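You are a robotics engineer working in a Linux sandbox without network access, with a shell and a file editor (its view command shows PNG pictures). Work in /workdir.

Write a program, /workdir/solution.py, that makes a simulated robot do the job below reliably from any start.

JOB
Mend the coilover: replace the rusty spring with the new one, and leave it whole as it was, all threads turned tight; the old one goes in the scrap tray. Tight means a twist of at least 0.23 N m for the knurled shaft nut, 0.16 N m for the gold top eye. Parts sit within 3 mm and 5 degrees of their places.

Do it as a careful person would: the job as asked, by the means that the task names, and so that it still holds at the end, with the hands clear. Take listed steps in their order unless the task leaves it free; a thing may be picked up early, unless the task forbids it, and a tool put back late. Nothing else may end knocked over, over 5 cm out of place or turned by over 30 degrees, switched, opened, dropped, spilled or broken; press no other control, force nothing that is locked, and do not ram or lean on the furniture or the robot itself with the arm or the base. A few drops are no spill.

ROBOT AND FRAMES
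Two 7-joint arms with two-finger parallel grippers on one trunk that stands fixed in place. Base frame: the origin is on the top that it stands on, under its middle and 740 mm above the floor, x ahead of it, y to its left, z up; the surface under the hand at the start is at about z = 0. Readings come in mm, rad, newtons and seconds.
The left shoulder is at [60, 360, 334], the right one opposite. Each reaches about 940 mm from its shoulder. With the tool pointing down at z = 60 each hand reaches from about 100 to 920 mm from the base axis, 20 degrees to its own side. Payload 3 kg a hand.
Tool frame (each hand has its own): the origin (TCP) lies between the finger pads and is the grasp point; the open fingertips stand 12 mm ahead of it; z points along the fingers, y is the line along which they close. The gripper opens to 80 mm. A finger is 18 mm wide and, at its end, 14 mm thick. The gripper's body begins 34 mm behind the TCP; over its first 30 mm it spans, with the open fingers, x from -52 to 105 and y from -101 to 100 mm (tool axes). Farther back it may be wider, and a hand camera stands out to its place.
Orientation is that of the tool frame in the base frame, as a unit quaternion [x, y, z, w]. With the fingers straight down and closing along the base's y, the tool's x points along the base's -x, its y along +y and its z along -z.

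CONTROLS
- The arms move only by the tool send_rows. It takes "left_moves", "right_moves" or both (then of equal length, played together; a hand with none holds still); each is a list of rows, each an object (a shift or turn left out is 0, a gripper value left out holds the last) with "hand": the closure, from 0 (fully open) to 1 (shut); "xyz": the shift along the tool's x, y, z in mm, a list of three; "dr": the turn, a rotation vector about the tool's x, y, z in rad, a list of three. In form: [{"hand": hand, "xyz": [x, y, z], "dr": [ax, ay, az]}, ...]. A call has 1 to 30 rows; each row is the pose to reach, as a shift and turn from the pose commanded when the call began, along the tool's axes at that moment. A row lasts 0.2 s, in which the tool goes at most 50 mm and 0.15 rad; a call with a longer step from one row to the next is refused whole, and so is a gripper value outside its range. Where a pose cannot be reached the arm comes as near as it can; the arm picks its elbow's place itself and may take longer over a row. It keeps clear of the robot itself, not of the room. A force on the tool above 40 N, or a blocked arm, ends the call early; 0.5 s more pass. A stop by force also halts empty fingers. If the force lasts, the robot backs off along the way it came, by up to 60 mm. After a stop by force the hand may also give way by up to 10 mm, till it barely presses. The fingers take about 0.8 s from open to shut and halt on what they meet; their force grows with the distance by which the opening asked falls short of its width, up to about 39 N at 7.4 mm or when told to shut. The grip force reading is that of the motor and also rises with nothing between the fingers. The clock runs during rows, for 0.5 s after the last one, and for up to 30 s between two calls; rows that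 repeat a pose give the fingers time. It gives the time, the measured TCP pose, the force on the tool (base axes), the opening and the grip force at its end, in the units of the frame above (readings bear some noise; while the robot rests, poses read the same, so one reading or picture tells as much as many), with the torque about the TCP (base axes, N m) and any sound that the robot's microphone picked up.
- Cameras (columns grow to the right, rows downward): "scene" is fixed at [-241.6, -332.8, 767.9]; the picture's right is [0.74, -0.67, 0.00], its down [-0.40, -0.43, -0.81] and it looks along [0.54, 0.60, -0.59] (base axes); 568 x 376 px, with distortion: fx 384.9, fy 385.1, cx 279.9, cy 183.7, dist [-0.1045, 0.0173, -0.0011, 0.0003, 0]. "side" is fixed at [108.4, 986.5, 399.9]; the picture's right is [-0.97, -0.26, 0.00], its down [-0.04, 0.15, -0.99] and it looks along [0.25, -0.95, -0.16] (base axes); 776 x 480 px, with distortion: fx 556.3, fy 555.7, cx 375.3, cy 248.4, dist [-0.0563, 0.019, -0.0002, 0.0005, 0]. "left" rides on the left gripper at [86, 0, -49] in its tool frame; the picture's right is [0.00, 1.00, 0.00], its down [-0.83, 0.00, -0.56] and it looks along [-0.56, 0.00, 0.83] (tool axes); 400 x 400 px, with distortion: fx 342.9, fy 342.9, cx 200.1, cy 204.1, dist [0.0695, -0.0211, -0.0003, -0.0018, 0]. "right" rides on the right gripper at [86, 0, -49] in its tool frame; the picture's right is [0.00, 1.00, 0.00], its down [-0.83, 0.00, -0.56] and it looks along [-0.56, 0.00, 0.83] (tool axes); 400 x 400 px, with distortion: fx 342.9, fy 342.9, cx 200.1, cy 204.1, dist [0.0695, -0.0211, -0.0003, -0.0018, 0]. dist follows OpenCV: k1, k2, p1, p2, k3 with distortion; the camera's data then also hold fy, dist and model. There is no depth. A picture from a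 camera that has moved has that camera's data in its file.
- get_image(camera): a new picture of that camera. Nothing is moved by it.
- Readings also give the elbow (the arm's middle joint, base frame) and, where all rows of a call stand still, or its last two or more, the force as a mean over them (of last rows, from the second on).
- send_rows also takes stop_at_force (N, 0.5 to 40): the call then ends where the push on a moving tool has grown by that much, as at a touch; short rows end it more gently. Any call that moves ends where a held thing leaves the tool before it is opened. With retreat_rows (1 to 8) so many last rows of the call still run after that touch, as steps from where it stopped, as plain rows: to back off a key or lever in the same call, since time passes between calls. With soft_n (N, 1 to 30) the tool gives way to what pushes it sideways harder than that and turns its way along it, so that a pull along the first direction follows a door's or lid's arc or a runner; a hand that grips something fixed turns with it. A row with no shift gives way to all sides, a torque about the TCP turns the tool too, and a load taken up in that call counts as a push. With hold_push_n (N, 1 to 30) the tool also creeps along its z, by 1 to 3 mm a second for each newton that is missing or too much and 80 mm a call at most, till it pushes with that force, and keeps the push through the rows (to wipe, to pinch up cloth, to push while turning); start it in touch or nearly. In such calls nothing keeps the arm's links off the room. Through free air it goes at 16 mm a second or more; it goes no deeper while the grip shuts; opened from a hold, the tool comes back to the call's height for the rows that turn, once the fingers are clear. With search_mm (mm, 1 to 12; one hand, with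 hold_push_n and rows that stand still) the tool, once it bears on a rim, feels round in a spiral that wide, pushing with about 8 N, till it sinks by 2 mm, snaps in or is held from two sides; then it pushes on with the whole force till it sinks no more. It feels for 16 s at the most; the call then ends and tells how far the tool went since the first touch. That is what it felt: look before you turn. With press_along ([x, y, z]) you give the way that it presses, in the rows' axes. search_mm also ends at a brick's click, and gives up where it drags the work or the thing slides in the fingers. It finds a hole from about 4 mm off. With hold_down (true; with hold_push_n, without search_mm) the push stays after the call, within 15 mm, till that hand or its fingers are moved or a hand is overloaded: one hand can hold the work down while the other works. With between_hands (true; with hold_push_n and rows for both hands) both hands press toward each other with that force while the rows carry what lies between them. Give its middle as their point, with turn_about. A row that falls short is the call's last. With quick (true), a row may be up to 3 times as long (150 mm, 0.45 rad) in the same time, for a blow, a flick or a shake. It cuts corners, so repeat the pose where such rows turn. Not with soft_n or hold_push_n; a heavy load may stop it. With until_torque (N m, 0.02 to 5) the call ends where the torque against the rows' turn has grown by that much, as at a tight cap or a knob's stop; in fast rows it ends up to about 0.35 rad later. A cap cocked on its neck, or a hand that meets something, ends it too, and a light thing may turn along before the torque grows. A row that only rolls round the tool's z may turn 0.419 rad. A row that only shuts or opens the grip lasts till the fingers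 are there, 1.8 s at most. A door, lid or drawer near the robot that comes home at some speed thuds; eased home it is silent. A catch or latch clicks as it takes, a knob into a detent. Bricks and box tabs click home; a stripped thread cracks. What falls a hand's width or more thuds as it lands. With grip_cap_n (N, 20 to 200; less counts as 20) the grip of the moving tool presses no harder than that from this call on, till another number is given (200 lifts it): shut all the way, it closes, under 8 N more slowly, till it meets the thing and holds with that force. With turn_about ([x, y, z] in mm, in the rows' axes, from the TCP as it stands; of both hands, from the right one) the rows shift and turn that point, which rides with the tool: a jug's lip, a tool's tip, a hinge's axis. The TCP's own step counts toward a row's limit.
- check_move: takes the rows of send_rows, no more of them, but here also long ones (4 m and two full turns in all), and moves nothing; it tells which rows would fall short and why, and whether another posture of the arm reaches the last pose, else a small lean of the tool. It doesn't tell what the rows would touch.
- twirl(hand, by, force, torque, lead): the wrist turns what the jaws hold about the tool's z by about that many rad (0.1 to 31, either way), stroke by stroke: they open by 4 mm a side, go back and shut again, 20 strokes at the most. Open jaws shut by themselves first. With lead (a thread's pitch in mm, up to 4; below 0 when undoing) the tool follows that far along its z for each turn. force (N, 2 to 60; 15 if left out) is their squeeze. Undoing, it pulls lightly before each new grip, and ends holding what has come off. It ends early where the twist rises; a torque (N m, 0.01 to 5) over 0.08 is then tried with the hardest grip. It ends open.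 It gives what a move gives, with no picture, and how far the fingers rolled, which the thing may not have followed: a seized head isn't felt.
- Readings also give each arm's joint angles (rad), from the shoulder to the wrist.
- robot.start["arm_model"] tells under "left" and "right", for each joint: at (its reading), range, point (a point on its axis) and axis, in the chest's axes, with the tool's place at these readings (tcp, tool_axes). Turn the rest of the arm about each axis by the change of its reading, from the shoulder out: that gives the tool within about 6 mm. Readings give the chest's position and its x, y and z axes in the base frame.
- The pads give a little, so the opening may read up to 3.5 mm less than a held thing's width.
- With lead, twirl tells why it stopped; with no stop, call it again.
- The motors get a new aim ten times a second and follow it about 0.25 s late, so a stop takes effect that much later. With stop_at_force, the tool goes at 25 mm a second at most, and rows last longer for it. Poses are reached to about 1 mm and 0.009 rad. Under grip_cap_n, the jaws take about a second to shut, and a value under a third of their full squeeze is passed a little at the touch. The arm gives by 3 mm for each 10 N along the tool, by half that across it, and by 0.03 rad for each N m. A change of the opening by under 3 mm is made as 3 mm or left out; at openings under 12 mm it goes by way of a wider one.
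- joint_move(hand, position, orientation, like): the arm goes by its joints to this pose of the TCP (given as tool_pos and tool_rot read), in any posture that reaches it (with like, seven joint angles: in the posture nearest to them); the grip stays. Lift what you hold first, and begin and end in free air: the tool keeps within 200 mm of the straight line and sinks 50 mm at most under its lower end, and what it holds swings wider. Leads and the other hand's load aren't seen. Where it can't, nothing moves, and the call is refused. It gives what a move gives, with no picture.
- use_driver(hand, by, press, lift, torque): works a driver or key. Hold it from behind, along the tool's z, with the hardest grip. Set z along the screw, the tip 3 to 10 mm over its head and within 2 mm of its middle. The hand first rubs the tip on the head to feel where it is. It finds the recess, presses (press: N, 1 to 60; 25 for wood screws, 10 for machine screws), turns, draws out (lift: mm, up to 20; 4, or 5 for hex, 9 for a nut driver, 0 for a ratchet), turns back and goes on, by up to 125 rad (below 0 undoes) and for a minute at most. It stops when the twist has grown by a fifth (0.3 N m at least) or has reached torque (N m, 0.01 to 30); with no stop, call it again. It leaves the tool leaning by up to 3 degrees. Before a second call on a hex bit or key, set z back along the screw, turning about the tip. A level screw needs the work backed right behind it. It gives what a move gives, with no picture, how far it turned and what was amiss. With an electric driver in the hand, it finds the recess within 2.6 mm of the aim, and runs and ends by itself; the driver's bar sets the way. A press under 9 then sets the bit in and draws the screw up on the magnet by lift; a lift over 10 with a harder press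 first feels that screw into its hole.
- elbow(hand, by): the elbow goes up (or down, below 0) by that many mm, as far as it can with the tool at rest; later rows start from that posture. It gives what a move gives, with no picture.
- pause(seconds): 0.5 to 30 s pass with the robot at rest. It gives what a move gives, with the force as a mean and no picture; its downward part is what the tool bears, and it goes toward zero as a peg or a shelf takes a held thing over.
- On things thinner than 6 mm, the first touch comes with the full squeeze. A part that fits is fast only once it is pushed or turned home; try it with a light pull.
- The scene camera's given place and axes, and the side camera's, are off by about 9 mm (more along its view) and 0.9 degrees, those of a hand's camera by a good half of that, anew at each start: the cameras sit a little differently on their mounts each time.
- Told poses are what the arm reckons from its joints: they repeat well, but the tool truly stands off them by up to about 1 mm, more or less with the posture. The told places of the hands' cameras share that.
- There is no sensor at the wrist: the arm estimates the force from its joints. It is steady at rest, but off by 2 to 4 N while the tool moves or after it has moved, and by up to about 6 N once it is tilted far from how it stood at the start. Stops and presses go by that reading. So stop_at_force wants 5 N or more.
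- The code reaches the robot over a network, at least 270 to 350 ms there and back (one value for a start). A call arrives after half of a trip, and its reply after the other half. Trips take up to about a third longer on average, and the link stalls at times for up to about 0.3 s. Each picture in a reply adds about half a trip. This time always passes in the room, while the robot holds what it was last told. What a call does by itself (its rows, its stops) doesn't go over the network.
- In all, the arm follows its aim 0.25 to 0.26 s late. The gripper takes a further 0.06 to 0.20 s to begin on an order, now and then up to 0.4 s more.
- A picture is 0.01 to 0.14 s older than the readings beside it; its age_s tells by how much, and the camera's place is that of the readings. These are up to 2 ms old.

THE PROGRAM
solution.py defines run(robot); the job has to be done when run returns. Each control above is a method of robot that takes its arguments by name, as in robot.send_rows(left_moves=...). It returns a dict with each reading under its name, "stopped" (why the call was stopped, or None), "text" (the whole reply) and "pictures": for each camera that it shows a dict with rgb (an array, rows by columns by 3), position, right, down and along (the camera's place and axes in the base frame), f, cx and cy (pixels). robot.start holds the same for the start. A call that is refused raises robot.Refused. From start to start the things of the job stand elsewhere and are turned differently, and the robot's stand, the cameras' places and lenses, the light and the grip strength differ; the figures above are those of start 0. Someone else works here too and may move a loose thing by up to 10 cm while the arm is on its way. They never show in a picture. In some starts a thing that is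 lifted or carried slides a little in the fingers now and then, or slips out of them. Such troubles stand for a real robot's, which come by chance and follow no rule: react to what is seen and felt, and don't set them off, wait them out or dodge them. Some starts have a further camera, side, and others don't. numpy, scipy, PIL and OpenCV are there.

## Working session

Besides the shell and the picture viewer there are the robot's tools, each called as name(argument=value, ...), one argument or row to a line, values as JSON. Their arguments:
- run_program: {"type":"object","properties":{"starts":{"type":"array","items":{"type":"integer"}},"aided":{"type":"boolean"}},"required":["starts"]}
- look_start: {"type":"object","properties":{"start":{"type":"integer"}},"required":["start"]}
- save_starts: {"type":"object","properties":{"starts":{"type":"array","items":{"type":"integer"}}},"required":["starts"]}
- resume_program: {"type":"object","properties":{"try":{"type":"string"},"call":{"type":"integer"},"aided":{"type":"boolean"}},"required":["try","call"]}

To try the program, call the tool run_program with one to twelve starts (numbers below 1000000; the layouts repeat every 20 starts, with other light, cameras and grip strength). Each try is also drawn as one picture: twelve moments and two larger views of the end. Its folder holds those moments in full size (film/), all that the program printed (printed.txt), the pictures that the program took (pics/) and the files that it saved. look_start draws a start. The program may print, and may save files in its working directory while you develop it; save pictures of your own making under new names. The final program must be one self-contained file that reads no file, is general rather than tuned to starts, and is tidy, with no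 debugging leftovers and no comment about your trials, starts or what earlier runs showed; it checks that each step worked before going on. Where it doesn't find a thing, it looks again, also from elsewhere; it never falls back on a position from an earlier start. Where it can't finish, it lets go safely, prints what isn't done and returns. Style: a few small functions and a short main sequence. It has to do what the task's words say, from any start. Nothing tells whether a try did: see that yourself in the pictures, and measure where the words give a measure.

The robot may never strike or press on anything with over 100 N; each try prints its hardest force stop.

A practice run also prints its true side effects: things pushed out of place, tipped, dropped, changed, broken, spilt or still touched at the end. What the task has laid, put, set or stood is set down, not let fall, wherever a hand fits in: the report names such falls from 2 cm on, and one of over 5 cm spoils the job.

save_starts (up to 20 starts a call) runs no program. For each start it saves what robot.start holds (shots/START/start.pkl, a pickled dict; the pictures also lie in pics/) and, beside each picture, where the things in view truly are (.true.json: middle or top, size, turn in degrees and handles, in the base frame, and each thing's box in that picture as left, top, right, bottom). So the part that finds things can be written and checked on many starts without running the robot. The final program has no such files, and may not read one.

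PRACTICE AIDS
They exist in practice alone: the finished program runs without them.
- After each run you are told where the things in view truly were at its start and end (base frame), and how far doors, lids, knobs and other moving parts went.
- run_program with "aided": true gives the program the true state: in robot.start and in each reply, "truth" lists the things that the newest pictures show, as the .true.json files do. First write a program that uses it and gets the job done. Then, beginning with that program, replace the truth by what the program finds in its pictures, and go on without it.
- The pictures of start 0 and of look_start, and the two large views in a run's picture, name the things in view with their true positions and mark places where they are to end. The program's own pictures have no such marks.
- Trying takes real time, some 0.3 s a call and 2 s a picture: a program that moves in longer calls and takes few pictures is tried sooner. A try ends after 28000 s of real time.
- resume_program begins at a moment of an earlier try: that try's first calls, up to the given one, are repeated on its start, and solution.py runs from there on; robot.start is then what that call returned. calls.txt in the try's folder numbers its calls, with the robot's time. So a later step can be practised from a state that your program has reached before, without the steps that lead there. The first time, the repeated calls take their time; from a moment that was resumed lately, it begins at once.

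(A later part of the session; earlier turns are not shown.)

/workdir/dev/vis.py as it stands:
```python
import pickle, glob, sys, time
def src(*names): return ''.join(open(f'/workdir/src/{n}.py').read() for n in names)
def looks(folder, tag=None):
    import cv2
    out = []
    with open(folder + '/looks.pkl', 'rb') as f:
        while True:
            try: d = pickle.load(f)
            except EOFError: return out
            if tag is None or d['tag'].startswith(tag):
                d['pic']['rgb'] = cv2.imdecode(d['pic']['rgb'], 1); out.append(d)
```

```bash
cd /workdir && cat src/c_arm.py src/d_bench.py
```

```text
class Arm:
    """One arm: its readings, its moves and a model of its joints."""

    def __init__(self, robot, side):
        self.robot, self.side, self.reply = robot, side, robot.start
        self.model = {key: np.array(value) for key, value in robot.start['arm_model'][side].items()}
        self.chest = np.array(robot.start['chest position'])
        self.camera_error = np.zeros(6)
        self.state, self.out_of_reach = None, []

    def read(self, name):
        return np.array(self.reply[f'{self.side}_{name}'], float)

    pos = property(lambda self: self.read('tool_pos'))
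    rot = property(lambda self: Rotation.from_quat(self.read('tool_rot')).as_matrix())
    width = property(lambda self: float(self.read('width')))
    holding = property(lambda self: self.width > 6 and self.read('gripper_force') > 10)

    def view(self):
        return View(self.robot.get_image(camera=self.side)['pictures'][self.side], self.camera_error)

    def send(self, rows, **options):
        """Plays the rows; tells whether they were stopped early."""
        self.reply = self.robot.send_rows(**{f'{self.side}_moves': rows}, **options)
        if 'left the tool' in (self.reply['stopped'] or ''):
            raise Retry('it slipped out of the fingers')
        return bool(self.reply['stopped'])

    def fail(self, pos, rot):
        """Notes a pose that is not to be tried again, and that the posture needs setting afresh."""
        self.state = None
        self.out_of_reach.append((pos, rot))
        raise Retry(f'the {self.side} arm did not get there')

    def move(self, pos, rot=None, step=35, touch=None):
        """Goes straight to a pose, or until it touches something with that force."""
        rot = self.rot if rot is None else rot
        shift, turn = self.rot.T @ (pos - self.pos), Rotation.from_matrix(self.rot.T @ rot).as_rotvec()
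        low, high = self.model['range'][6]
        if abs(turn[2]) > 1.2 and not low < self.read('joint angles')[6] + turn[2] < high:
            turn *= 1 - 2 * np.pi / np.linalg.norm(turn)
        count = int(max(np.linalg.norm(shift) / step, np.linalg.norm(turn) / 0.13)) + 1
        rows = [dict(xyz=list(shift * k / count), dr=list(turn * k / count)) for k in range(1, min(count, 30) + 1)]
        stopped = self.send(rows, **({'stop_at_force': touch} if touch else {}))
        if count > 30 and not stopped:
            self.move(pos, rot, step, touch)
        elif not (touch and stopped) and (np.linalg.norm(pos - self.pos) > 6 or angle_between(rot, self.rot) > 5):
            self.fail(pos, rot)

    def lower(self, height, slack):
        """Goes down gently, to just under that height or to a touch; tells whether it came within the slack."""
        for _ in range(2):
            self.move(np.r_[self.pos[:2], height - 2], step=4, touch=6)
            if self.pos[2] < height + slack:
                return True
        return False

    def rise(self, height):
        if self.pos[2] < height - 2:
            self.move(np.r_[self.pos[:2], height])

    def reach(self, pos, rot, height=TRAVEL_HEIGHT):
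        """Goes up to that height, across and down; if the hand has to turn far, by way of a fresh posture."""
        turn = angle_between(self.rot, rot)
        if self.state != 'working' or (turn > 45 and self.rot[:, 2] @ rot[:, 2] < 0.99):
            above, _ = self.postures(pos, rot) or self.fail(pos, rot)
            self.swing(np.r_[pos[:2], max(pos[2], SWING_HEIGHT)], rot, above)
        else:
            if turn > 10 or apart(pos, self.pos) > 65:
                self.rise(height)
            self.move(np.r_[pos[:2], max(pos[2], self.pos[2])], rot)
        if self.pos[2] > pos[2] + 2:
            self.move(pos, rot)

    def swing(self, pos, rot, joints):
        self.rise(SWING_HEIGHT)
        try:
            self.reply = self.robot.joint_move(hand=self.side, position=list(pos), like=list(joints),
                                               orientation=list(Rotation.from_matrix(rot).as_quat()))
        except self.robot.Refused:
            self.fail(pos, rot)
        self.state = 'working'

    def rest(self):
        """Folds the arm away, with the shoulder's narrow side to the table."""
        if self.state != 'resting':
            self.swing(*self.skeleton(REST_POSTURE)[:2], REST_POSTURE)
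        self.state = 'resting'

    def roll(self, angle, pitch=0, **options):
        """Turns about the tool's z, following a thread of that pitch; tells whether it was stopped early."""
        steps = np.linspace(0, angle, int(abs(angle) / 0.35) + 2)[1:]
        return self.send([dict(dr=[0, 0, a], xyz=[0, 0, a * pitch / (2 * np.pi)]) for a in steps], **options)

    def open(self, width=80):
        self.send([dict(hand=1 - width / 80)])

    def close(self):
        self.send([dict(hand=1)])

    def skeleton(self, joints):
        """Tool position and axes, and a point on each joint's axis with its direction."""
        axes = self.model['axis'] / np.linalg.norm(self.model['axis'], axis=1, keepdims=True)
        turns = Rotation.from_rotvec(axes * (joints - self.model['at'])[:, None]).as_matrix()
        rot, shift, points, directions = np.eye(3), self.chest, [], []
        for point, axis, turn in zip(self.model['point'], axes, turns):
            points.append(rot @ point + shift)
            directions.append(rot @ axis)
            rot, shift = rot @ turn, shift + rot @ (point - turn @ point)
        return rot @ self.model['tcp'] + shift, rot @ self.model['tool_axes'].T, np.array(points), np.array(directions)

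    def solve(self, pos, rot, joints):
        """Joint angles for a pose, near the given ones and off the joints' limits, or None."""
        for _ in range(40):
            tcp, axes, points, directions = self.skeleton(joints)
            error = np.r_[(pos - tcp) / 300, Rotation.from_matrix(rot @ axes.T).as_rotvec()]
            if np.linalg.norm(error) < 0.003:
                return joints
            jacobian = np.vstack([np.cross(directions, tcp - points).T / 300, directions.T])
            change = jacobian.T @ np.linalg.solve(jacobian @ jacobian.T + 1e-3 * np.eye(6), error)
            joints = np.clip(joints + change * min(1, 0.4 / abs(change).max()), *(self.model['range'] + [0.08, -0.08]).T)
        return None

    def postures(self, pos, rot):
        """Joint angles, elbow up, for the hand high above a pose and come down to it, or None."""
        mirror = self.model['axis'][0, 2]
        bearing = mirror * np.radians(heading_of(pos - self.chest - self.model['point'][0]))
        last = (bearing - mirror * np.arctan2(-rot[0, 1], rot[1, 1]) + 1.25 * np.pi) % (2 * np.pi) - 1.25 * np.pi
        seeds = [[bearing, 0.3, 0, 2.1, 0, 0.75, last]]
        if tilt_of(-rot[:, 2]) > 45:
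            seeds.insert(0, SIDE_POSTURES[int(rot[2, 0] < 0)])
        for seed in seeds:
            above = self.solve(np.r_[pos[:2], max(pos[2], SWING_HEIGHT)], rot, np.array(seed))
            below = None if above is None else self.solve(pos, rot, above)
            if below is not None:
                return above, below
        return None

    def balls(self, pos, rot, opening, joints=None):
        """Balls (x, y, z, radius) that fill the hand and, given the joint angles, the forearm."""
        fingers = [(0, side * (opening / 2 + out), z, radius) for side in (-1, 1)
                   for out, z, radius in ((7, 3, 9), (12, -12, 10), (20, -26, 12))]
        body = [(x, y, z, 20) for x in (-32, 12) for y in range(-81, 82, 27) for z in (-54, -80)]
        balls = np.array(fingers + body + [(55, 0, -58, 22), (83, 0, -58, 22), (0, 0, -130, 48), (0, 0, -190, 52)], float)
        balls[:, :3] = balls[:, :3] @ rot.T + pos
        if joints is None:
            return balls
        points = self.skeleton(joints)[2]
        return np.vstack([balls, np.c_[np.linspace(points[5], points[3], 6), np.full(6, 72)]])

    def has_room(self, pos, rot, opening, posts, gap):
        """Whether the arm reaches the pose, and comes down to it with that gap to the posts."""
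        if (pos[2] < lowest(rot, CORNERS) - 0.1 or clearance(self.balls(pos, rot, opening), posts) < gap
                or any(apart(pos, at) < 60 and angle_between(rot, axes) < 25 for at, axes in self.out_of_reach)):
            return False
        postures = self.postures(pos, rot)
        return bool(postures) and clearance(self.balls(pos, rot, opening, postures[1]), posts) >= gap


def good_grips(part, pose):
    """Grips that leave the part level: the tool axes, and the tool's tilt for setting it down."""
    if level(pose):
        across_flats = [frame(heading_of(pose.rot[:, 0]) + turn) for turn in (0, 180)]
        return [(rot, 0) for rot in (across_flats if part is EYE else frames(0))]
    heading, tilt = heading_of(pose.rot[:, 2]), tilt_of(pose.rot[:, 2])
    tip = tilt - 180 if tilt > 135 else tilt
    return [(frame(heading + turn, lean), lean + way * share * tip) for share in (1, 0.9, 0.8)
            for lean in (0, 20, -15, 35, -25, -30, 50, 60) for turn, way in ((0, 1), (180, -1))]


def any_grips(part, pose):
    """Grips that move the part as it lies."""
    heading = heading_of(pose.rot[:, 0 if level(pose) else 2]) if part is EYE or not level(pose) else 270
    turns = sorted(range(-180, 180, 15), key=lambda turn: (turn % 90 > 0, abs(turn)))
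    grips = [(frame(heading + turn, tilt), tilt) for tilt in (0, 20, 35, 50) for turn in turns]
    return [grip for grip in grips if width_of(part, pose, grip[0]) < opening_for(part) - 6]


def turning_grips():
    """Grips for a disc that is upside down on the damper: set down past its edge, it tips right way up."""
    return [(frame(yaw, -62), 60) for yaw in (265, 250, 280, 235, 295, 220, 205)]


class Bench:
    """What stands where on the table, and where there is room."""

    def __init__(self, axis, tray, leaflet):
        self.axis = self.side_axis = axis
        self.tray, self.leaflet = tray, leaflet
        self.tower = self.tower_side = self.side_room = None
        self.poses = {part: set_down(part, self.damper_spot(part), attitude(270))
                      for part in (EYE, NUT, PERCH, WASHER, SEAT, MAIN, COUPLER, RUSTY)}

    def damper_spot(self, part):
        """Where the part's foot goes on the damper; the arm reckons the axis a little differently from the side."""
        return np.r_[(self.side_axis if part in TOWER else self.axis)[:2], part.level]

    def tower_spot(self, part):
        below, height = TOWER[part]
        return np.r_[(self.poses[below].middle if below else self.tower)[:2], height]

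    def on_damper(self, pose):
        return apart(pose.middle, self.axis) < 12 and pose.middle[2] > 50

    def on_tower(self, part, pose):
        shift = pose.middle - set_down(part, self.tower_spot(part), pose.rot).middle
        return upright(pose) and apart(shift, (0, 0)) < 12 and abs(shift[2]) < 5

    def in_tray(self, pose):
        return (abs((pose.middle - self.tray.middle) @ self.tray.rot) < (60, 45, 35)).all()

    def supports(self, without):
        """What a part may rest on, as posts: the damper's plate, the tray's floor and the other parts."""
        posts = [(*(self.axis[:2] + (dx, dy)), 25, 8) for dx in (-24, 24) for dy in (-40, 0, 40)]
        posts += [(*place(self.tray, [u, v, 0])[:2], 35, 4) for u in (-40, 0, 40) for v in (-24, 24)]
        return posts + [(*pose.middle[:2], np.hypot(part.radius, 0 if level(pose) else part.height / 2),
                         pose.middle[2] + extent(part, pose.rot, UP)) for part, pose in self.poses.items() if part is not without]

    def surface(self, part, grid):
        """The grid's points at the height of what the part would rest on there."""
        x, y, radius, height = np.array(self.supports(part)).T
        return np.c_[grid[:, :2], ((np.hypot(grid[:, :1] - x, grid[:, 1:2] - y) < radius) * height).max(axis=1)]

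    def posts(self, without=None, floor=0):
        """Everything in the way above that floor, as posts: robot, damper, tray, leaflet, wall and parts."""
        x, y, _ = self.axis
        posts = [(0, 0, 42, 900), (60, 360, 98, 450), (60, -360, 98, 450)] + self.supports(without)
        posts += [(x, y, 6, SHAFT_TOP), (x, y, 16, 130), (x, y, 30, 50)] + [(x, y - dy, 15, 42) for dy in (40, 55, 72)]
        rim = [(u, v) for u in np.linspace(-67, 67, 12) for v in np.linspace(-52, 52, 10) if abs(u) > 66 or abs(v) > 51]
        posts += [(*place(self.tray, [u, v, 0])[:2], 6, 28) for u, v in rim]
        board = [(*place(self.leaflet, [u, v, 0])[:2], 14, min(265, 2 * u))
                 for u in (10, 30, 50, 70, 90, 115, 145, 180) for v in np.linspace(-205, 205, 21)]
        posts = np.array(posts + board + [(max(board)[0] + 9020, 0, 9000, 2000)])
        return posts[posts[:, 3] > floor + 4.5 * (floor > 2)]

    def spots(self):
        """Spots of the table in front of the robot, the nearest to the damper first."""
        return sorted(lattice((380, -40, 0), (240, 340, 0), 20), key=lambda spot: apart(spot, self.axis))

    def plan_tower(self, arm):
        """Picks the tower's spot: open from the side and from above, and out of the way of the other work."""
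        def side_poses(spot, rot):
            return [(point(MAIN, set_down(MAIN, spot, np.eye(3)), rot), rot) for point in (grasp_point, look_point)]

        def balls(poses):
            return np.vstack([arm.balls(pos, rot, 80, (arm.postures(pos, rot) or [None])[-1]) for pos, rot in poses])

        posts, at_damper = self.posts(), balls(side_poses(self.axis, SIDE))
        for gap in (20, 12, 4):
            for spot in self.spots():
                if (min(apart(spot, self.poses[NEW].middle), apart(spot, self.tray.middle)) < 105 + gap
                        or clearance([(*spot, 60)], posts) < 0 or clearance(at_damper, [(*spot[:2], 28, 115)]) < gap):
                    continue
                for rot in (frame(yaw, 72) for yaw in (90, 75, 105, 60, 120)):
                    if all(arm.has_room(*pose, 80, posts, gap) for pose in side_poses(spot, rot)):
                        self.tower, self.tower_side = spot, rot
                        self.side_room = np.vstack([at_damper, balls(side_poses(spot, rot))])
                        return
        raise GiveUp('there is no room to stand the main spring')

    def is_free(self, part, spot, posts, gap):
        """Whether the part can wait on that spot of the table without being in the way."""
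        reach = max(part.radius, part.height / 2)
        return (clearance([(*spot[:2], 0, reach + 15)], posts) > gap and apart(spot, self.tower) > reach + 55 + gap
                and clearance(self.side_room, [(*spot[:2], reach, part.height)]) > min(gap, 15))

    def viewpoint(self, part, pose, arms):
        """An arm, and a pose of its hand from which the camera has a free view of the part, or None."""
        posts = self.posts(part)
        for arm in arms:
            for rise in (0, 80):
                for rot in frames(0, 20, 35):
                    pos = look_point(part, pose, rot) + rise * UP
                    if in_sight(pos + rot @ CAMERA, pose.middle, posts) and arm.has_room(pos, rot, 80, posts, 16):
                        return arm, pos, rot
        return None

    def grips(self, part, pose, right, left):
        """Ways to take the part that have room, the best first: arm, tool axes and tilt for setting it down."""
        if self.on_damper(pose) and pose.rot[2, 2] > 0:
            yield right, TOP, 0
            return
        posts = self.posts(part, pose.middle[2] - extent(part, pose.rot, -UP))
        good = turning_grips() if self.on_damper(pose) else good_grips(part, pose)
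        every = good if self.on_damper(pose) else good + any_grips(part, pose)
        for arm, grips, gap in [(right, good, 16)] + [(arm, every, gap) for gap in (7, 0, -7) for arm in (right, left)]:
            for rot, tilt in grips:
                if arm.has_room(grasp_point(part, pose, rot), rot, opening_for(part), posts, gap):
                    yield arm, rot, tilt

    def fits(self, part, pose, carry, posts, gap):
        """Whether the hand has room at the end of the carry; it may let go a hair over the table."""
        pos, _ = put_point(part, pose, carry)
        return carry.arm.has_room(pos + 3 * UP, carry.put_rot, opening_for(part), posts, gap)

    def carry_to(self, part, pose, arm, rot, tilt, spot):
        """A carry to that spot, or None."""
        posts, carries = self.posts(part, spot[2]), [Carry(arm, rot, spot, put_rot) for put_rot in frames(tilt)]
        return next((carry for gap in (16, 7, 0) for carry in carries if self.fits(part, pose, carry, posts, gap)), None)

    def carry_aside(self, part, pose, arm, rot, tilt, right):
        """A carry to a free spot where the right arm can take the part again, or None."""
        def open_to_right(end):
            end = set_down(part, end.middle * (1 - UP), levelled(part, end.rot, 60))
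            return any(right.has_room(grasp_point(part, end, rot), rot, opening_for(part), posts, gap)
                       for rot, _ in good_grips(part, end))

        posts, choice = self.posts(part), frames(tilt)
        if put_point(part, pose, Carry(arm, rot, 0 * UP, choice[0]))[0][2] + 3 < lowest(choice[0], CORNERS):
            return None
        for gap in (18, 10, 4):
            for spot in (spot for spot in self.spots() if self.is_free(part, spot, posts, gap)):
                for carry in (Carry(arm, rot, spot, put_rot) for put_rot in choice):
                    if self.fits(part, pose, carry, posts, gap) and open_to_right(put_point(part, pose, carry)[1]):
                        return carry
        return None

    def plan(self, part, pose, goal, right, left):
        """The next carry: to the part's goal if one grip will do, else to a place on the way."""
        if part in TOWER and self.on_damper(pose):
            return Carry(right, SIDE, self.tower_spot(part), self.tower_side)
        if part in TOWER and goal == 'damper' and self.on_tower(part, pose):
            return Carry(right, self.tower_side, self.damper_spot(part), SIDE)
        for arm, rot, tilt in self.grips(part, pose, right, left):
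            carry = None
            if arm is right and level(pose) and not self.on_damper(pose):
                if part in TOWER:
                    spot = self.tray.middle + 4 * UP if goal == 'tray' else self.tower_spot(part)
                    carry = self.carry_to(part, pose, arm, rot, tilt, spot)
                elif goal == 'damper' and any(np.allclose(rot, good) for good, _ in good_grips(part, pose)):
                    carry = Carry(arm, rot, self.damper_spot(part), TOP)
            carry = carry or self.carry_aside(part, pose, arm, rot, tilt, right)
            if carry:
                return carry
        raise GiveUp(f'there is no way to take the {part.name} from where it lies')
```

```bash
cd /workdir && cat src/e_job.py
```

```text
class Thread:
    """The right hand's work on the nut or the eye, in half turns about the damper's axis."""

    def __init__(self, arm, bench, part):
        self.arm, self.bench, self.part = arm, bench, part

    def feel_axis(self):
        """Jaws that shut on a fixed part draw the hand to its middle, which corrects the axis as seen."""
        across = self.arm.rot[:, 1] * (1 - UP)
        self.bench.axis = self.bench.axis + 0.6 * across * (across @ (self.arm.pos - self.bench.axis))

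    def regrip(self, yaw, undone):
        """Takes a new hold on the part, which is undone by that many rad."""
        arm, part = self.arm, self.part
        arm.open(opening_for(part) - 8)
        arm.roll(np.radians((heading_of(arm.rot[:, 0]) - 90) % 360 + 90 - yaw))
        lift = part.pitch * np.clip(undone / (2 * np.pi), 0, part.turns)
        arm.move(self.bench.damper_spot(part) + (part.height / 2 + part.hold + lift) * UP, frame(yaw))
        arm.close()

    def lifts(self):
        """Pulls lightly on what is held: whether it comes along."""
        before = self.arm.pos[2]
        self.arm.send([dict(xyz=[0, 0, -5])])
        if self.arm.pos[2] > before + 2.8:
            return True
        self.arm.send([dict(xyz=[0, 0, 5])])
        return False

    def undo(self):
        self.feel_axis()
        self.arm.roll(-np.pi / 2, self.part.pitch)
        for stroke in range(2 * self.part.turns + 10):
            if self.lifts():
                return
            self.regrip(180, (stroke + 0.5) * np.pi)
            self.feel_axis()
            self.arm.roll(-np.pi, self.part.pitch)
        raise GiveUp(f'the {self.part.name} does not come off')

    def start(self):
        self.arm.roll(np.pi / 2, self.part.pitch)
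        if self.lifts():
            raise Retry('the thread did not catch')

    def run_down(self):
        """Turns the started part to just short of its seat."""
        undone = (self.part.turns - 0.25) * 2 * np.pi
        while undone > 0.41:
            self.regrip(360, undone)
            angle = min(np.pi, undone - 0.4)
            if self.arm.roll(angle, self.part.pitch, until_torque=0.7):
                raise Retry('the thread binds before its end')
            undone -= angle

    def tighten(self):
        """Turns on in small steps, until the part stands and pries the jaws open with twist to spare."""
        arm, widths, twists = self.arm, [], []
        for _ in range(30):
            arm.roll(0.07)
            widths.append(arm.width)
            twists.append(arm.read('moment')[2])
            pried = widths[-1] - min(widths) > (1.3 if self.part is EYE else 0.6)
            if pried and max(twists) - np.mean(twists[:3]) > self.part.twist + 0.1 and (self.part is EYE or len(widths) > 15):
                return
            if widths[-1] - min(widths) > 4:
                break
        raise Retry('it does not come tight')


class Job:
    """The steps of the repair."""

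    def __init__(self, robot):
        self.right, self.left = Arm(robot, 'right'), Arm(robot, 'left')
        self.arm, self.bench = self.right, None
        self.tight, self.seen = set(), set()

    def use(self, arm):
        """Sends the other arm out of the way."""
        (self.left if arm is self.right else self.right).rest()
        self.arm = arm

    def overviews(self):
        """Sets of pictures of the whole table from high above, each from other places."""
        for x in (280, 220, 340):
            self.use(self.right)
            views = []
            for y in (-230, 0, 230):
                self.right.reach(np.array([x, y, 480.]), frame(180, 22))
                views.append(self.right.view())
            yield views

    def survey(self):
        """Finds damper, tray, leaflet and new spring, and plans where to work."""
        for views in self.overviews():
            fits = [fit_fixture(views, PLATE, lattice(TABLE, TABLE_SPAN, 8), [0]), fit_tray(views),
                    fit_fixture(views, leaflet_shape(), lattice((480, 200, 0), (160, 320, 0), 8), range(-24, 25, 3)),
                    fit_fixture(views, shape_of(NEW), lattice(TABLE + NEW.height / 2 * UP, TABLE_SPAN, 7), [0])]
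            if min(map(score_of, fits)) > GOOD_FIT:
                plate, tray, leaflet, spring = (fit.pose for fit in fits)
                self.bench = Bench(self.calibrate(plate.middle), tray, leaflet)
                self.bench.poses[NEW] = spring
                return self.bench.plan_tower(self.right)
        raise GiveUp('damper, tray, leaflet and new spring are not all in sight')

    def calibrate(self, axis):
        """Looks at the perch from all round: that gives the error of the camera's mount, and the damper's axis."""
        def misses(guess):
            for view in views:
                view.mount(guess[:6])
            errors = [view.local(np.r_[guess[6:], height]) - point for view, point in zip(views, seen)]
            across_sight = [error - 0.95 * point * (error @ point) / (point @ point) for error, point in zip(errors, seen)]
            return np.r_[np.ravel(across_sight), guess[:3] / 15, guess[3:6] / 0.03]

        arm, views, shape, height = self.right, [], shape_of(PERCH), PERCH.level + PERCH.height / 2
        for yaw, x, y, z in ((180, 0, 45, 340), (180, 0, 0, 270), (360, 0, 0, 270), (360, 0, -45, 340),
                             (270, -25, -35, 285), (270, -25, 35, 285), (270, 20, 0, 270), (270, 0, 0, 270)):
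            arm.reach(axis + z * UP - frame(yaw) @ [x, y, 0], frame(yaw))
            views.append(arm.view())
        for span in ((24, 24, 9), (3, 3, 3)):
            starts = [best_of([view], shape, lattice(axis + height * UP, span, 3), np.eye(3), 2) for view in views]
            seen = [view.local(refine([view], shape, start.pose, (1.5, 1.5, 2), (0, 0, 0)).pose.middle)
                    for view, start in zip(views, starts)]
            best = least_squares(misses, np.r_[np.zeros(6), axis[:2]], loss='soft_l1', f_scale=0.4).x
            residue, axis = np.median(abs(misses(best))), np.r_[best[6:], 0]
        if residue > 1:
            raise GiveUp('the top of the coilover cannot be made out')
        arm.camera_error = best[:6]
        return axis

    def look(self, part, guess, goal):
        """Takes two close pictures of where the part is guessed to be; gives its pose, or None."""
        bench, rot = self.bench, None
        if bench.on_damper(guess):
            rot = SIDE if part in TOWER else TOP
        elif part in TOWER and goal != 'tray' and bench.on_tower(part, guess):
            rot = bench.tower_side
        viewpoint = (bench.viewpoint(part, guess, (self.right, self.left)) if rot is None
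                     else (self.right, look_point(part, guess, rot), rot))
        if not viewpoint:
            return None
        arm, pos, rot = viewpoint
        self.use(arm)
        views = []
        for rise in (0, 70):
            arm.reach(pos + rise * UP, rot)
            views.append(arm.view())
        fit = locate(views, part, guess, bench)
        return fit.pose if fit.score > GOOD_FIT else None

    def guesses(self, part):
        """Where the part was last known to be, and then wherever something like it shows on the table."""
        yield self.bench.poses[part]
        self.seen.clear()
        for views in self.overviews():
            for fit in distinct(resting_fits(views, part, self.bench, lattice(TABLE, TABLE_SPAN, 6)), 3, 45):
                yield fit.pose

    def find(self, part, goal):
        for guess in self.guesses(part):
            for _ in range(3):
                pose = self.look(part, guess, goal)
                if not pose:
                    break
                if np.linalg.norm(pose.middle - guess.middle) < 15:
                    self.bench.poses[part] = pose
                    return pose
                guess = pose
        raise GiveUp(f'the {part.name} cannot be found')

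    def arrived(self, part, pose, goal):
        bench = self.bench
        if goal == 'damper':
            miss = pose.middle - set_down(part, bench.damper_spot(part), pose.rot).middle
            return upright(pose) and np.linalg.norm(miss) < 3 and (not part.pitch or part in self.tight)
        if goal == 'tower':
            return bench.on_tower(part, pose)
        if goal == 'table':
            return level(pose) and bench.is_free(part, pose.middle, bench.posts(part), -8)
        if bench.in_tray(pose):
            bench.tray = next((fit.pose for fit in map(fit_tray, self.overviews()) if fit.score > GOOD_FIT), bench.tray)
        return bench.in_tray(pose)

    def bring(self, part, goal):
        """Gets the part to the 'damper', the 'tower', the 'tray' or the 'table', and sees it there."""
        below = TOWER.get(part, [None])[0]
        for _ in range(20):
            try:
                pose = self.find(part, goal)
                if self.arrived(part, pose, goal):
                    return self.seen.add(part)
                if below and below not in self.seen and goal != 'tray' and apart(pose.middle, self.bench.tower) > 40:
                    self.bring(below, 'tower')
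                else:
                    self.carry(part, pose, self.bench.plan(part, pose, goal, self.right, self.left))
            except Retry as trouble:
                print(f'{part.name}: {trouble}')
                self.seen.clear()
                self.let_go()
        raise GiveUp(f'the {part.name} did not get to the {goal}')

    def carry(self, part, pose, carry):
        """Takes the part and sets it down; if that cannot be done, it goes back to where it was."""
        bench, arm = self.bench, carry.arm
        if bench.on_damper(pose) and part not in TOWER:
            pose = Pose(np.r_[bench.axis[:2], pose.middle[2]], pose.rot)
        elif bench.on_damper(pose) and part is COUPLER and bench.side_axis is bench.axis:
            bench.side_axis = pose.middle
        self.use(arm)
        self.pick(part, pose, carry.rot)
        pos, end = put_point(part, pose, carry)
        threading = part.pitch and bench.on_damper(end)
        try:
            self.put(part, end, pos, carry.put_rot)
            if threading:
                Thread(arm, bench, part).start()
        except Retry:
            if arm.holding:
                self.put(part, pose, grasp_point(part, pose, carry.rot), carry.rot)
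            elif apart(arm.pos, end.middle) < apart(arm.pos, pose.middle):
                bench.poses[part] = end
            raise
        bench.poses[part] = set_down(part, carry.spot, levelled(part, end.rot, 60))
        if threading:
            Thread(arm, bench, part).run_down()
            Thread(arm, bench, part).tighten()
            self.tight.add(part)
        arm.open(opening_for(part))

    def pick(self, part, pose, rot):
        """Grips the part and lifts it clear, off its thread and the shaft if it is on the damper."""
        arm, grasp = self.arm, grasp_point(part, pose, rot)
        arm.open(opening_for(part))
        arm.reach(grasp + 70 * UP, rot)
        if not arm.lower(grasp[2] + 2, 0.5):
            raise Retry('something is in the way of the fingers')
        arm.close()
        if abs(arm.width + 1 - width_of(part, pose, rot)) > 4.5:
            raise Retry('the fingers did not get it squarely')
        self.tight.discard(part)
        if self.bench.on_damper(pose):
            if part.pitch:
                Thread(arm, self.bench, part).undo()
            arm.move(np.r_[arm.pos[:2], grasp[2] + SHAFT_TOP + 16 + part.height / 2 - pose.middle[2]], step=6)

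    def put(self, part, end, pos, rot):
        """Brings the held part down on its place, over the shaft if that is on the damper."""
        arm, mounting = self.arm, self.bench.on_damper(end)
        hang = pos[2] - end.middle[2] + extent(part, end.rot, -UP)
        height = max(TRAVEL_HEIGHT, SHAFT_TOP + 20 + hang)
        arm.rise(height)
        arm.reach(np.r_[pos[:2], SHAFT_TOP + 12 + hang if mounting else pos[2] + 30], rot, height)
        if not arm.holding:
            raise Retry('it slipped out of the fingers')
        seated = max(pos[2] + mounting * part.pitch * part.turns, lowest(rot, CORNERS) + 1)
        if (not arm.lower(seated, 2.5) or part is NUT) and mounting and part.bore:
            arm.send([{}] * 3, hold_push_n=8, search_mm=5, press_along=list(arm.rot.T @ -UP))
            arm.lower(seated, 2.5)
        if arm.pos[2] > seated + 7:
            raise Retry('it does not go down to its place')

    def let_go(self):
        self.arm.open()
        self.arm.send([dict(xyz=list(self.arm.rot.T @ (rise * UP))) for rise in (15, 30, 45, 60)])


def run(robot):
    job = Job(robot)
    try:
        job.survey()
        for part in (EYE, NUT, PERCH, WASHER, SEAT):
            job.bring(part, 'table')
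        for part in (MAIN, COUPLER, RUSTY):
            job.bring(part, 'tower')
        job.bring(RUSTY, 'tray')
        for part in (NEW, COUPLER, MAIN, SEAT, WASHER, PERCH, NUT, EYE):
            job.bring(part, 'damper')
        print('The coilover is mended.')
    except GiveUp as reason:
        print(f'Not done: {reason}.')
    job.let_go()
```

```bash
cd /workdir && cat dev/t_plan.py dev/tv.py dev/t_survey.py; nproc; free -g
```

```text
from tv import *
np.set_printoptions(precision=0)
class Rb: pass
def bench(i):
    T = layout(i); r = Rb(); r.start = pickle.load(open(f'/workdir/shots/{i}/start.pkl', 'rb'))
    ax = np.r_[T['gold top eye']['centre'][:2], 0]
    lf = T.get('leaflet', dict(centre=[ax[0] + 270, ax[1] + 100], yaw=-90)); h = attitude(lf['yaw'] + 90)
    b = Bench(ax, Pose(np.r_[T['scrap']['top'][:2], 0], attitude(T['scrap']['yaw'])), Pose(np.r_[lf['centre'][:2], 0] - 96 * h[:, 0], h))
    b.poses[NEW] = Pose(np.r_[T['new spring']['centre'][:2], 13], np.eye(3))
    return b, Arm(r, 'right'), Arm(r, 'left')
def desc(rot): return '%d/%d' % (round(np.degrees(np.arctan2(-rot[0, 1], rot[1, 1])) + 180) % 360, round(np.degrees(np.arctan2(rot[2, 0], -rot[2, 2]))))
def sim(b, R, L, p, goal):
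    out = ''
    for k in range(6):
        pose = b.poses[p]
        if k and {'table': level(pose), 'tower': p in TOWER and b.on_tower(p, pose), 'tray': b.in_tray(pose), 'damper': b.on_damper(pose) and upright(pose)}[goal]: return out
        c = b.plan(p, pose, goal, R, L); pos, end = put_point(p, pose, c)
        b.poses[p] = set_down(p, c.spot, levelled(p, end.rot, 60)); out += f' {c.arm.side[0]}{desc(c.rot)}>{desc(c.put_rot)}'
    return out + ' LOOP'
STEPS = [(p, 'table') for p in (EYE, NUT, PERCH, WASHER, SEAT)] + [(p, 'tower') for p in (MAIN, COUPLER, RUSTY)] + [(RUSTY, 'tray')] + [(p, 'damper') for p in (NEW, COUPLER, MAIN, SEAT, WASHER, PERCH, NUT, EYE)]
if __name__ == '__main__':
  for i in range(20):
    t = time.time(); b, R, L = bench(i)
    try:
        b.plan_tower(R); out = [sim(b, R, L, p, g) for p, g in STEPS]
        print(i, b.axis[:2], 'tower', b.tower[:2], desc(b.tower_side), ''.join(o.split('>')[1] + ' ' for o in out[:5]), '|', out[8], '|', out[9], '|', out[-1], '%.1fs' % (time.time() - t))
    except GiveUp as e: print(i, e)
from vis import *
import json, warnings
warnings.simplefilter('ignore')
exec(src('a_parts', 'b_view', 'c_arm', 'd_bench', 'e_job'))
np.set_printoptions(precision=1, suppress=True, linewidth=220)
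PARTS = {p.name: p for p in (EYE, NUT, PERCH, WASHER, SEAT, MAIN, COUPLER, RUSTY, NEW)}
def layout(i):
    T = {}
    for f in glob.glob(f'/workdir/shots/{i}/pics/*.true.json'):
        for t in json.load(open(f))['things']: T.setdefault(t['name'], t)
    return T
def draw(v, items, k=1.0, half=None):
    im = np.clip(v.picture['rgb'][..., ::-1] * (115 / np.median(v.picture['rgb'])), 0, 255).astype(np.uint8)
    im = cv2.resize(im, None, fx=k, fy=k, interpolation=cv2.INTER_CUBIC)
    for sh, pose in items:
        e = turned(sh.edges, pose.rot, pose.middle); s = v.origin - e[:, 0]
        for q in v.project(e[np.maximum((s * e[:, 2]).sum(1), (s * e[:, 3]).sum(1)) > 0, 0]): cv2.circle(im, tuple(int(round(((c + .5) * k - .5) * 8)) for c in q), 6, (0, 255, 0), -1, cv2.LINE_AA, 3)
    if half:
        c = np.clip(v.project(items[0][1].middle) * k, half, 400 * k - half).astype(int); im = im[c[1] - half:c[1] + half, c[0] - half:c[0] + half].copy()
    return im
def sheet(ims, cols):
    while len(ims) % cols: ims.append(np.zeros_like(ims[0]))
    cv2.imwrite('/workdir/m.png', np.vstack([np.hstack(ims[k:k + cols]) for k in range(0, len(ims), cols)]))
def calib(V, ax, fixed=False):
    sh = shape_of(PERCH); axis = ax
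    def misses(g):
        for v in V: v.mount(g[:6])
        off = [(np.r_[g[6:], PERCH.level] - v.origin) @ v.axes - q for v, q in zip(V, seen)]
        return np.r_[np.ravel([d - 0.95 * q * (d @ q) / (q @ q) for d, q in zip(off, seen)]), g[:3] / 15, g[3:6] / 0.03, (g[6:] - ax[:2]) * (3 if fixed else 0)]
    for span in ((24, 24, 9), (3, 3, 3)):
        M = lattice(axis + PERCH.level * UP, span, 3)
        seen = [(refine([v], sh, best_of([v], sh, M, np.eye(3), 2).pose, (1.5, 1.5, 2), (0, 0, 0))[1].middle - v.origin) @ v.axes for v in V]
        r = least_squares(misses, np.r_[np.zeros(6), axis[:2]], loss='soft_l1', f_scale=0.4); axis = np.r_[r.x[6:], 0]
    return r.x, misses(r.x)[:3 * len(V)]
FINE = 0.8
from tv import *
for run in sys.argv[1:]:
    T = layout(int(run.split('start')[1]) % 20); t0 = time.time()
    V = [View(l['pic'], np.zeros(6)) for l in looks(run, 'survey')[:3]]
    pl, tr, lf, nw = [fit_fixture(V, PLATE, lattice(TABLE, TABLE_SPAN, 8), [0]), fit_tray(V),
                    fit_fixture(V, leaflet_shape(), lattice((480, 200, 0), (160, 320, 0), 8), range(-24, 25, 3)),
                    fit_fixture(V, shape_of(NEW), lattice(TABLE + NEW.height / 2 * UP, TABLE_SPAN, 7), [0])]
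    h = lambda f: heading_of(f.pose.rot[:, 0])
    out = f"{run[-3:]} plate {pl[0]:.2f} {pl[1][0][:2] - T['gold top eye']['centre'][:2]} tray {tr[0]:.2f} {tr[1][0][:2] - T['scrap']['top'][:2]} {(h(tr) - T['scrap']['yaw'] + 90) % 180 - 90:.0f} new {nw[0]:.2f} {nw[1][0][:2] - T['new spring']['centre'][:2]} leaflet {lf[0]:.2f}"
    if 'leaflet' in T: out += f" {place(lf.pose, [96, 0, 0])[:2] - T['leaflet']['centre'][:2]} {h(lf) - 90 - T['leaflet']['yaw']:.0f}"
    print(out, '%.0fs' % (time.time() - t0))
2
               total        used        free      shared  buff/cache   available
Mem:               3           0           3           0           0           3
Swap:              0           0           0
```

```bash
cd /workdir && ls src_v1 && cat src_v1/d_* | head -150; cat dev/aid0.py dev/aid1.py
```

```text
a_parts.py
b_view.py
c_arm.py
d_bench.py
e_job.py


def clearance(balls, posts):
    """Least gap between balls (x, y, z, radius) and upright posts (x, y, radius, height)."""
    balls, posts = np.asarray(balls, float)[:, None], np.asarray(posts, float)
    beside = np.hypot(balls[..., 0] - posts[:, 0], balls[..., 1] - posts[:, 1]) - posts[:, 2]
    return (np.maximum(beside, balls[..., 2] - posts[:, 3]) - balls[..., 3]).min()


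def opening_for(part):
    return 46 if part is EYE else min(80, 2 * part.radius + 22)


def frames(*tilts):
    """Tool axes all round at these tilts, the easiest first."""
    return [frame(270 + turn, tilt) for tilt in tilts for turn in sorted(range(-180, 180, 15), key=abs)]


class Bench:
    """What stands where on the table, and where there is room."""

    def __init__(self, axis, tray, leaflet):
        self.axis, self.tray, self.leaflet = axis, tray, leaflet
        self.tower = self.tower_side = self.side_room = None
        self.poses = {part: Pose(axis + part.level * UP, 270, False)
                      for part in (EYE, NUT, PERCH, WASHER, SEAT, MAIN, COUPLER, RUSTY)}

    def on_damper(self, pose):
        return apart(pose.foot, self.axis) < 10 and pose.foot[2] > 40

    def in_tray(self, pose):
        along, across = (abs((pose.foot - self.tray.foot) @ towards(self.tray.heading + turn)) for turn in (0, 90))
        return along < 50 and across < 35 and pose.foot[2] < 10

    def tower_top(self, part):
        """Where the part's foot goes on the tower."""
        below, height = ON_TOWER[part]
        return np.r_[(self.poses[below].foot if below else self.tower)[:2], height]

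    def on_tower(self, part, pose):
        return not pose.lying and apart(pose.foot, self.tower) < 12 and abs(pose.foot[2] - ON_TOWER[part][1]) < 5

    def posts(self, without=None):
        """Everything in the way, as upright posts: robot, damper, tray, leaflet, wall and loose parts."""
        x, y, _ = self.axis
        posts = [(0, 0, 42, 900), (60, 360, 98, 450), (60, -360, 98, 450)]
        posts += [(x, y, 6, SHAFT_TOP), (x, y, 16, 130), (x, y, 30, 50)] + [(x, y - dy, 15, 42) for dy in (40, 55, 72)]
        posts += [(x + dx, y + dy, 23, 12) for dx in (-26, 26) for dy in (-42, 0, 42)]
        rim = [(u, v) for u in np.linspace(-67, 67, 12) for v in np.linspace(-52, 52, 10) if abs(u) > 66 or abs(v) > 51]
        posts += [(*place(self.tray, [u, v, 0])[:2], 6, 28) for u, v in rim]
        board = [(*place(self.leaflet, [u, v, 0])[:2], 14, min(265, 2 * u))
                 for u in (10, 30, 50, 70, 90, 115, 145, 180) for v in np.linspace(-205, 205, 21)]
        posts += board + [(max(board)[0] + 9020, 0, 9000, 2000)]
        for part, pose in self.poses.items():
            if part is not without:
                reach = np.hypot(part.radius, part.height / 2) if pose.lying else part.radius
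                posts.append((*pose.foot[:2], reach, pose.foot[2] + (2 * part.radius if pose.lying else part.height)))
        return np.array(posts)

    def room(self, arm, pos, rot, opening, posts, wanted):
        """Whether the arm reaches the pose, and comes down to it with that much clearance."""
        if clearance(arm.balls(pos, rot, opening), posts) < wanted:
            return False
        joints = arm.solve(pos, rot)
        return (joints is not None and clearance(arm.balls(pos, rot, opening, joints), posts) >= wanted
                and arm.solve(np.r_[pos[:2], SWING_HEIGHT], rot) is not None)

    def spots(self, posts, radius):
        """Bare spots of the table in front of the robot, the nearest to the damper first."""
        grid = [np.array([x, y, 0.]) for x in range(140, 620, 20) for y in range(-380, 320, 20)]
        grid.sort(key=lambda spot: apart(spot, self.axis))
        return (spot for spot in grid if apart(spot, self.tray.foot) > 60 and clearance([(*spot[:2], 0, radius)], posts) > 0)

    @staticmethod
    def side_poses(spot, rot):
        """The lowest poses of the hand as it looks at and grips a spring there from the side."""
        return [(point(MAIN, spot, rot), rot) for point in (grasp_point, look_point)]

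    def plan_tower(self, arm):
        """Picks the tower's spot: open from the side and from above, and out of the way of the other work."""
        def balls(poses):
            return np.vstack([arm.balls(pos, rot, 80, arm.solve(pos, rot)) for pos, rot in poses])

        posts, at_damper = self.posts(), balls(self.side_poses(self.axis, SIDE))
        for wanted in (20, 12, 4):
            for spot in self.spots(posts, 60):
                if (min(apart(spot, self.poses[NEW].foot), apart(spot, self.tray.foot)) < 105 + wanted
                        or clearance(at_damper, [(*spot[:2], 28, 115)]) < wanted):
                    continue
                for rot in (frame(yaw, 72) for yaw in (90, 75, 105, 60, 120)):
                    if all(self.room(arm, *pose, 80, posts, wanted) for pose in self.side_poses(spot, rot)):
                        self.tower, self.tower_side = spot, rot
                        self.side_room = np.vstack([at_damper, balls(self.side_poses(spot, rot))])
                        return
        raise GiveUp('there is no room to stand the main spring')

    def free_spot(self, part, grips):
        """A spot where the part can wait, open to each of the grips (arm, choice of tool axes)."""
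        posts = self.posts(without=part)
        reserved = np.vstack([posts, (*self.tower[:2], 40, 1)])
        for wanted in (18, 10, 4):
            for spot in self.spots(reserved, part.radius + wanted + 15):
                if (clearance(self.side_room, [(*spot[:2], part.radius, part.height)]) > min(wanted, 15)
                        and all(any(self.room(arm, spot + part.hold * UP, rot, opening_for(part), posts, wanted)
                                    for rot in choice) for arm, choice in grips)):
                    return spot
        raise GiveUp(f'there is no room for the {part.name}')

    def grip_at(self, part, pos, arms, choice):
        """The first arm and tool axes that leave good room round the part there, else the tightest fit."""
        posts = self.posts(without=part)
        for wanted in (16, 7, 0, -7):
            for arm in arms:
                for rot in choice:
                    if self.room(arm, pos, rot, opening_for(part), posts, wanted):
                        return arm, rot
        return None, None

import json, os, sys, pickle
np.set_printoptions(precision=1, suppress=True, linewidth=200)
sys.stdout = open('log.txt', 'w', buffering=1)
TRUTH = {}; TAG = ['survey']
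def _view(arm):
    r = arm.robot.get_image(camera=arm.side)
    T = {t['name']: t for t in r.get('truth', [])}; TRUTH.update(T)
    pic = dict(r['pictures'][arm.side]); pic['rgb'] = cv2.imencode('.png', pic['rgb'])[1]
    with open('looks.pkl', 'ab') as f: pickle.dump(dict(tag=TAG[0], pic=pic, truth=T, pos=arm.pos, rot=arm.rot, side=arm.side, width=arm.width, err=arm.camera_error, clock=arm.reply['clock']), f)
    return View(r['pictures'][arm.side], arm.camera_error)
Arm.view = _view
def true_pose(part, T=None):
    t = (T or TRUTH).get(part.name)
    if t is None: return None
    z = t['foot_top_z'][0] + (1 if part is MAIN and t['tilt'] < 3 else 0)
    return Pose(np.r_[t['centre'][:2], z].astype(float), t['yaw'], 40 < t['tilt'] < 140)
def desc(rot): return '%d/%d' % (round(np.degrees(np.arctan2(-rot[0, 1], rot[1, 1])) + 180) % 360, round(np.degrees(np.arccos(min(1, -rot[2, 2])))))

def a_measure(self, part, guess):
    TRUTH.pop(part.name, None); TAG[0] = 'look ' + part.name; arm = self.arm
    arm.view(); p = arm.pos; arm.move(p + 70 * UP); arm.view()
    return true_pose(part)
def a_search(self, part):
    TRUTH.pop(part.name, None); TAG[0] = 'search ' + part.name; self.overview()
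    print('   searched', TRUTH.get(part.name))
    if part.name not in TRUTH: raise GiveUp('lost ' + part.name)
    return true_pose(part)
Job.measure, Job.search = a_measure, a_search
_pick = Job.pick
def a_pick(self, part, pose, rot):
    _pick(self, part, pose, rot)
    self.arm.rise(self.arm.pos[2] + 40); TAG[0] = 'held ' + part.name; self.arm.view()
Job.pick = a_pick
_slide = Job.slide_on
def a_slide(self, part, target):
    TAG[0] = 'over ' + part.name; self.arm.view(); print('      over', self.arm.pos, [(t['centre'], t['tilt']) for t in [TRUTH.get(part.name)] if t]); return _slide(self, part, target)
Job.slide_on = a_slide
_bring = Job.bring; LOST = set()
def a_bring(self, part, goal):
    if part in LOST: return
    try: _bring(self, part, goal)
    except (GiveUp, Retry) as e:
        print('GAVE UP', part.name, e); LOST.add(part); self.bench.poses.pop(part, None); self.arm.open(); self.arm.rise(300)
Job.bring = a_bring
_gf = Job.grip_for
def a_gf(self, part, pose, goal):
    if pose.lying: raise GiveUp('lying %s' % (pose,))
    return _gf(self, part, pose, goal)
Job.grip_for = a_gf
```

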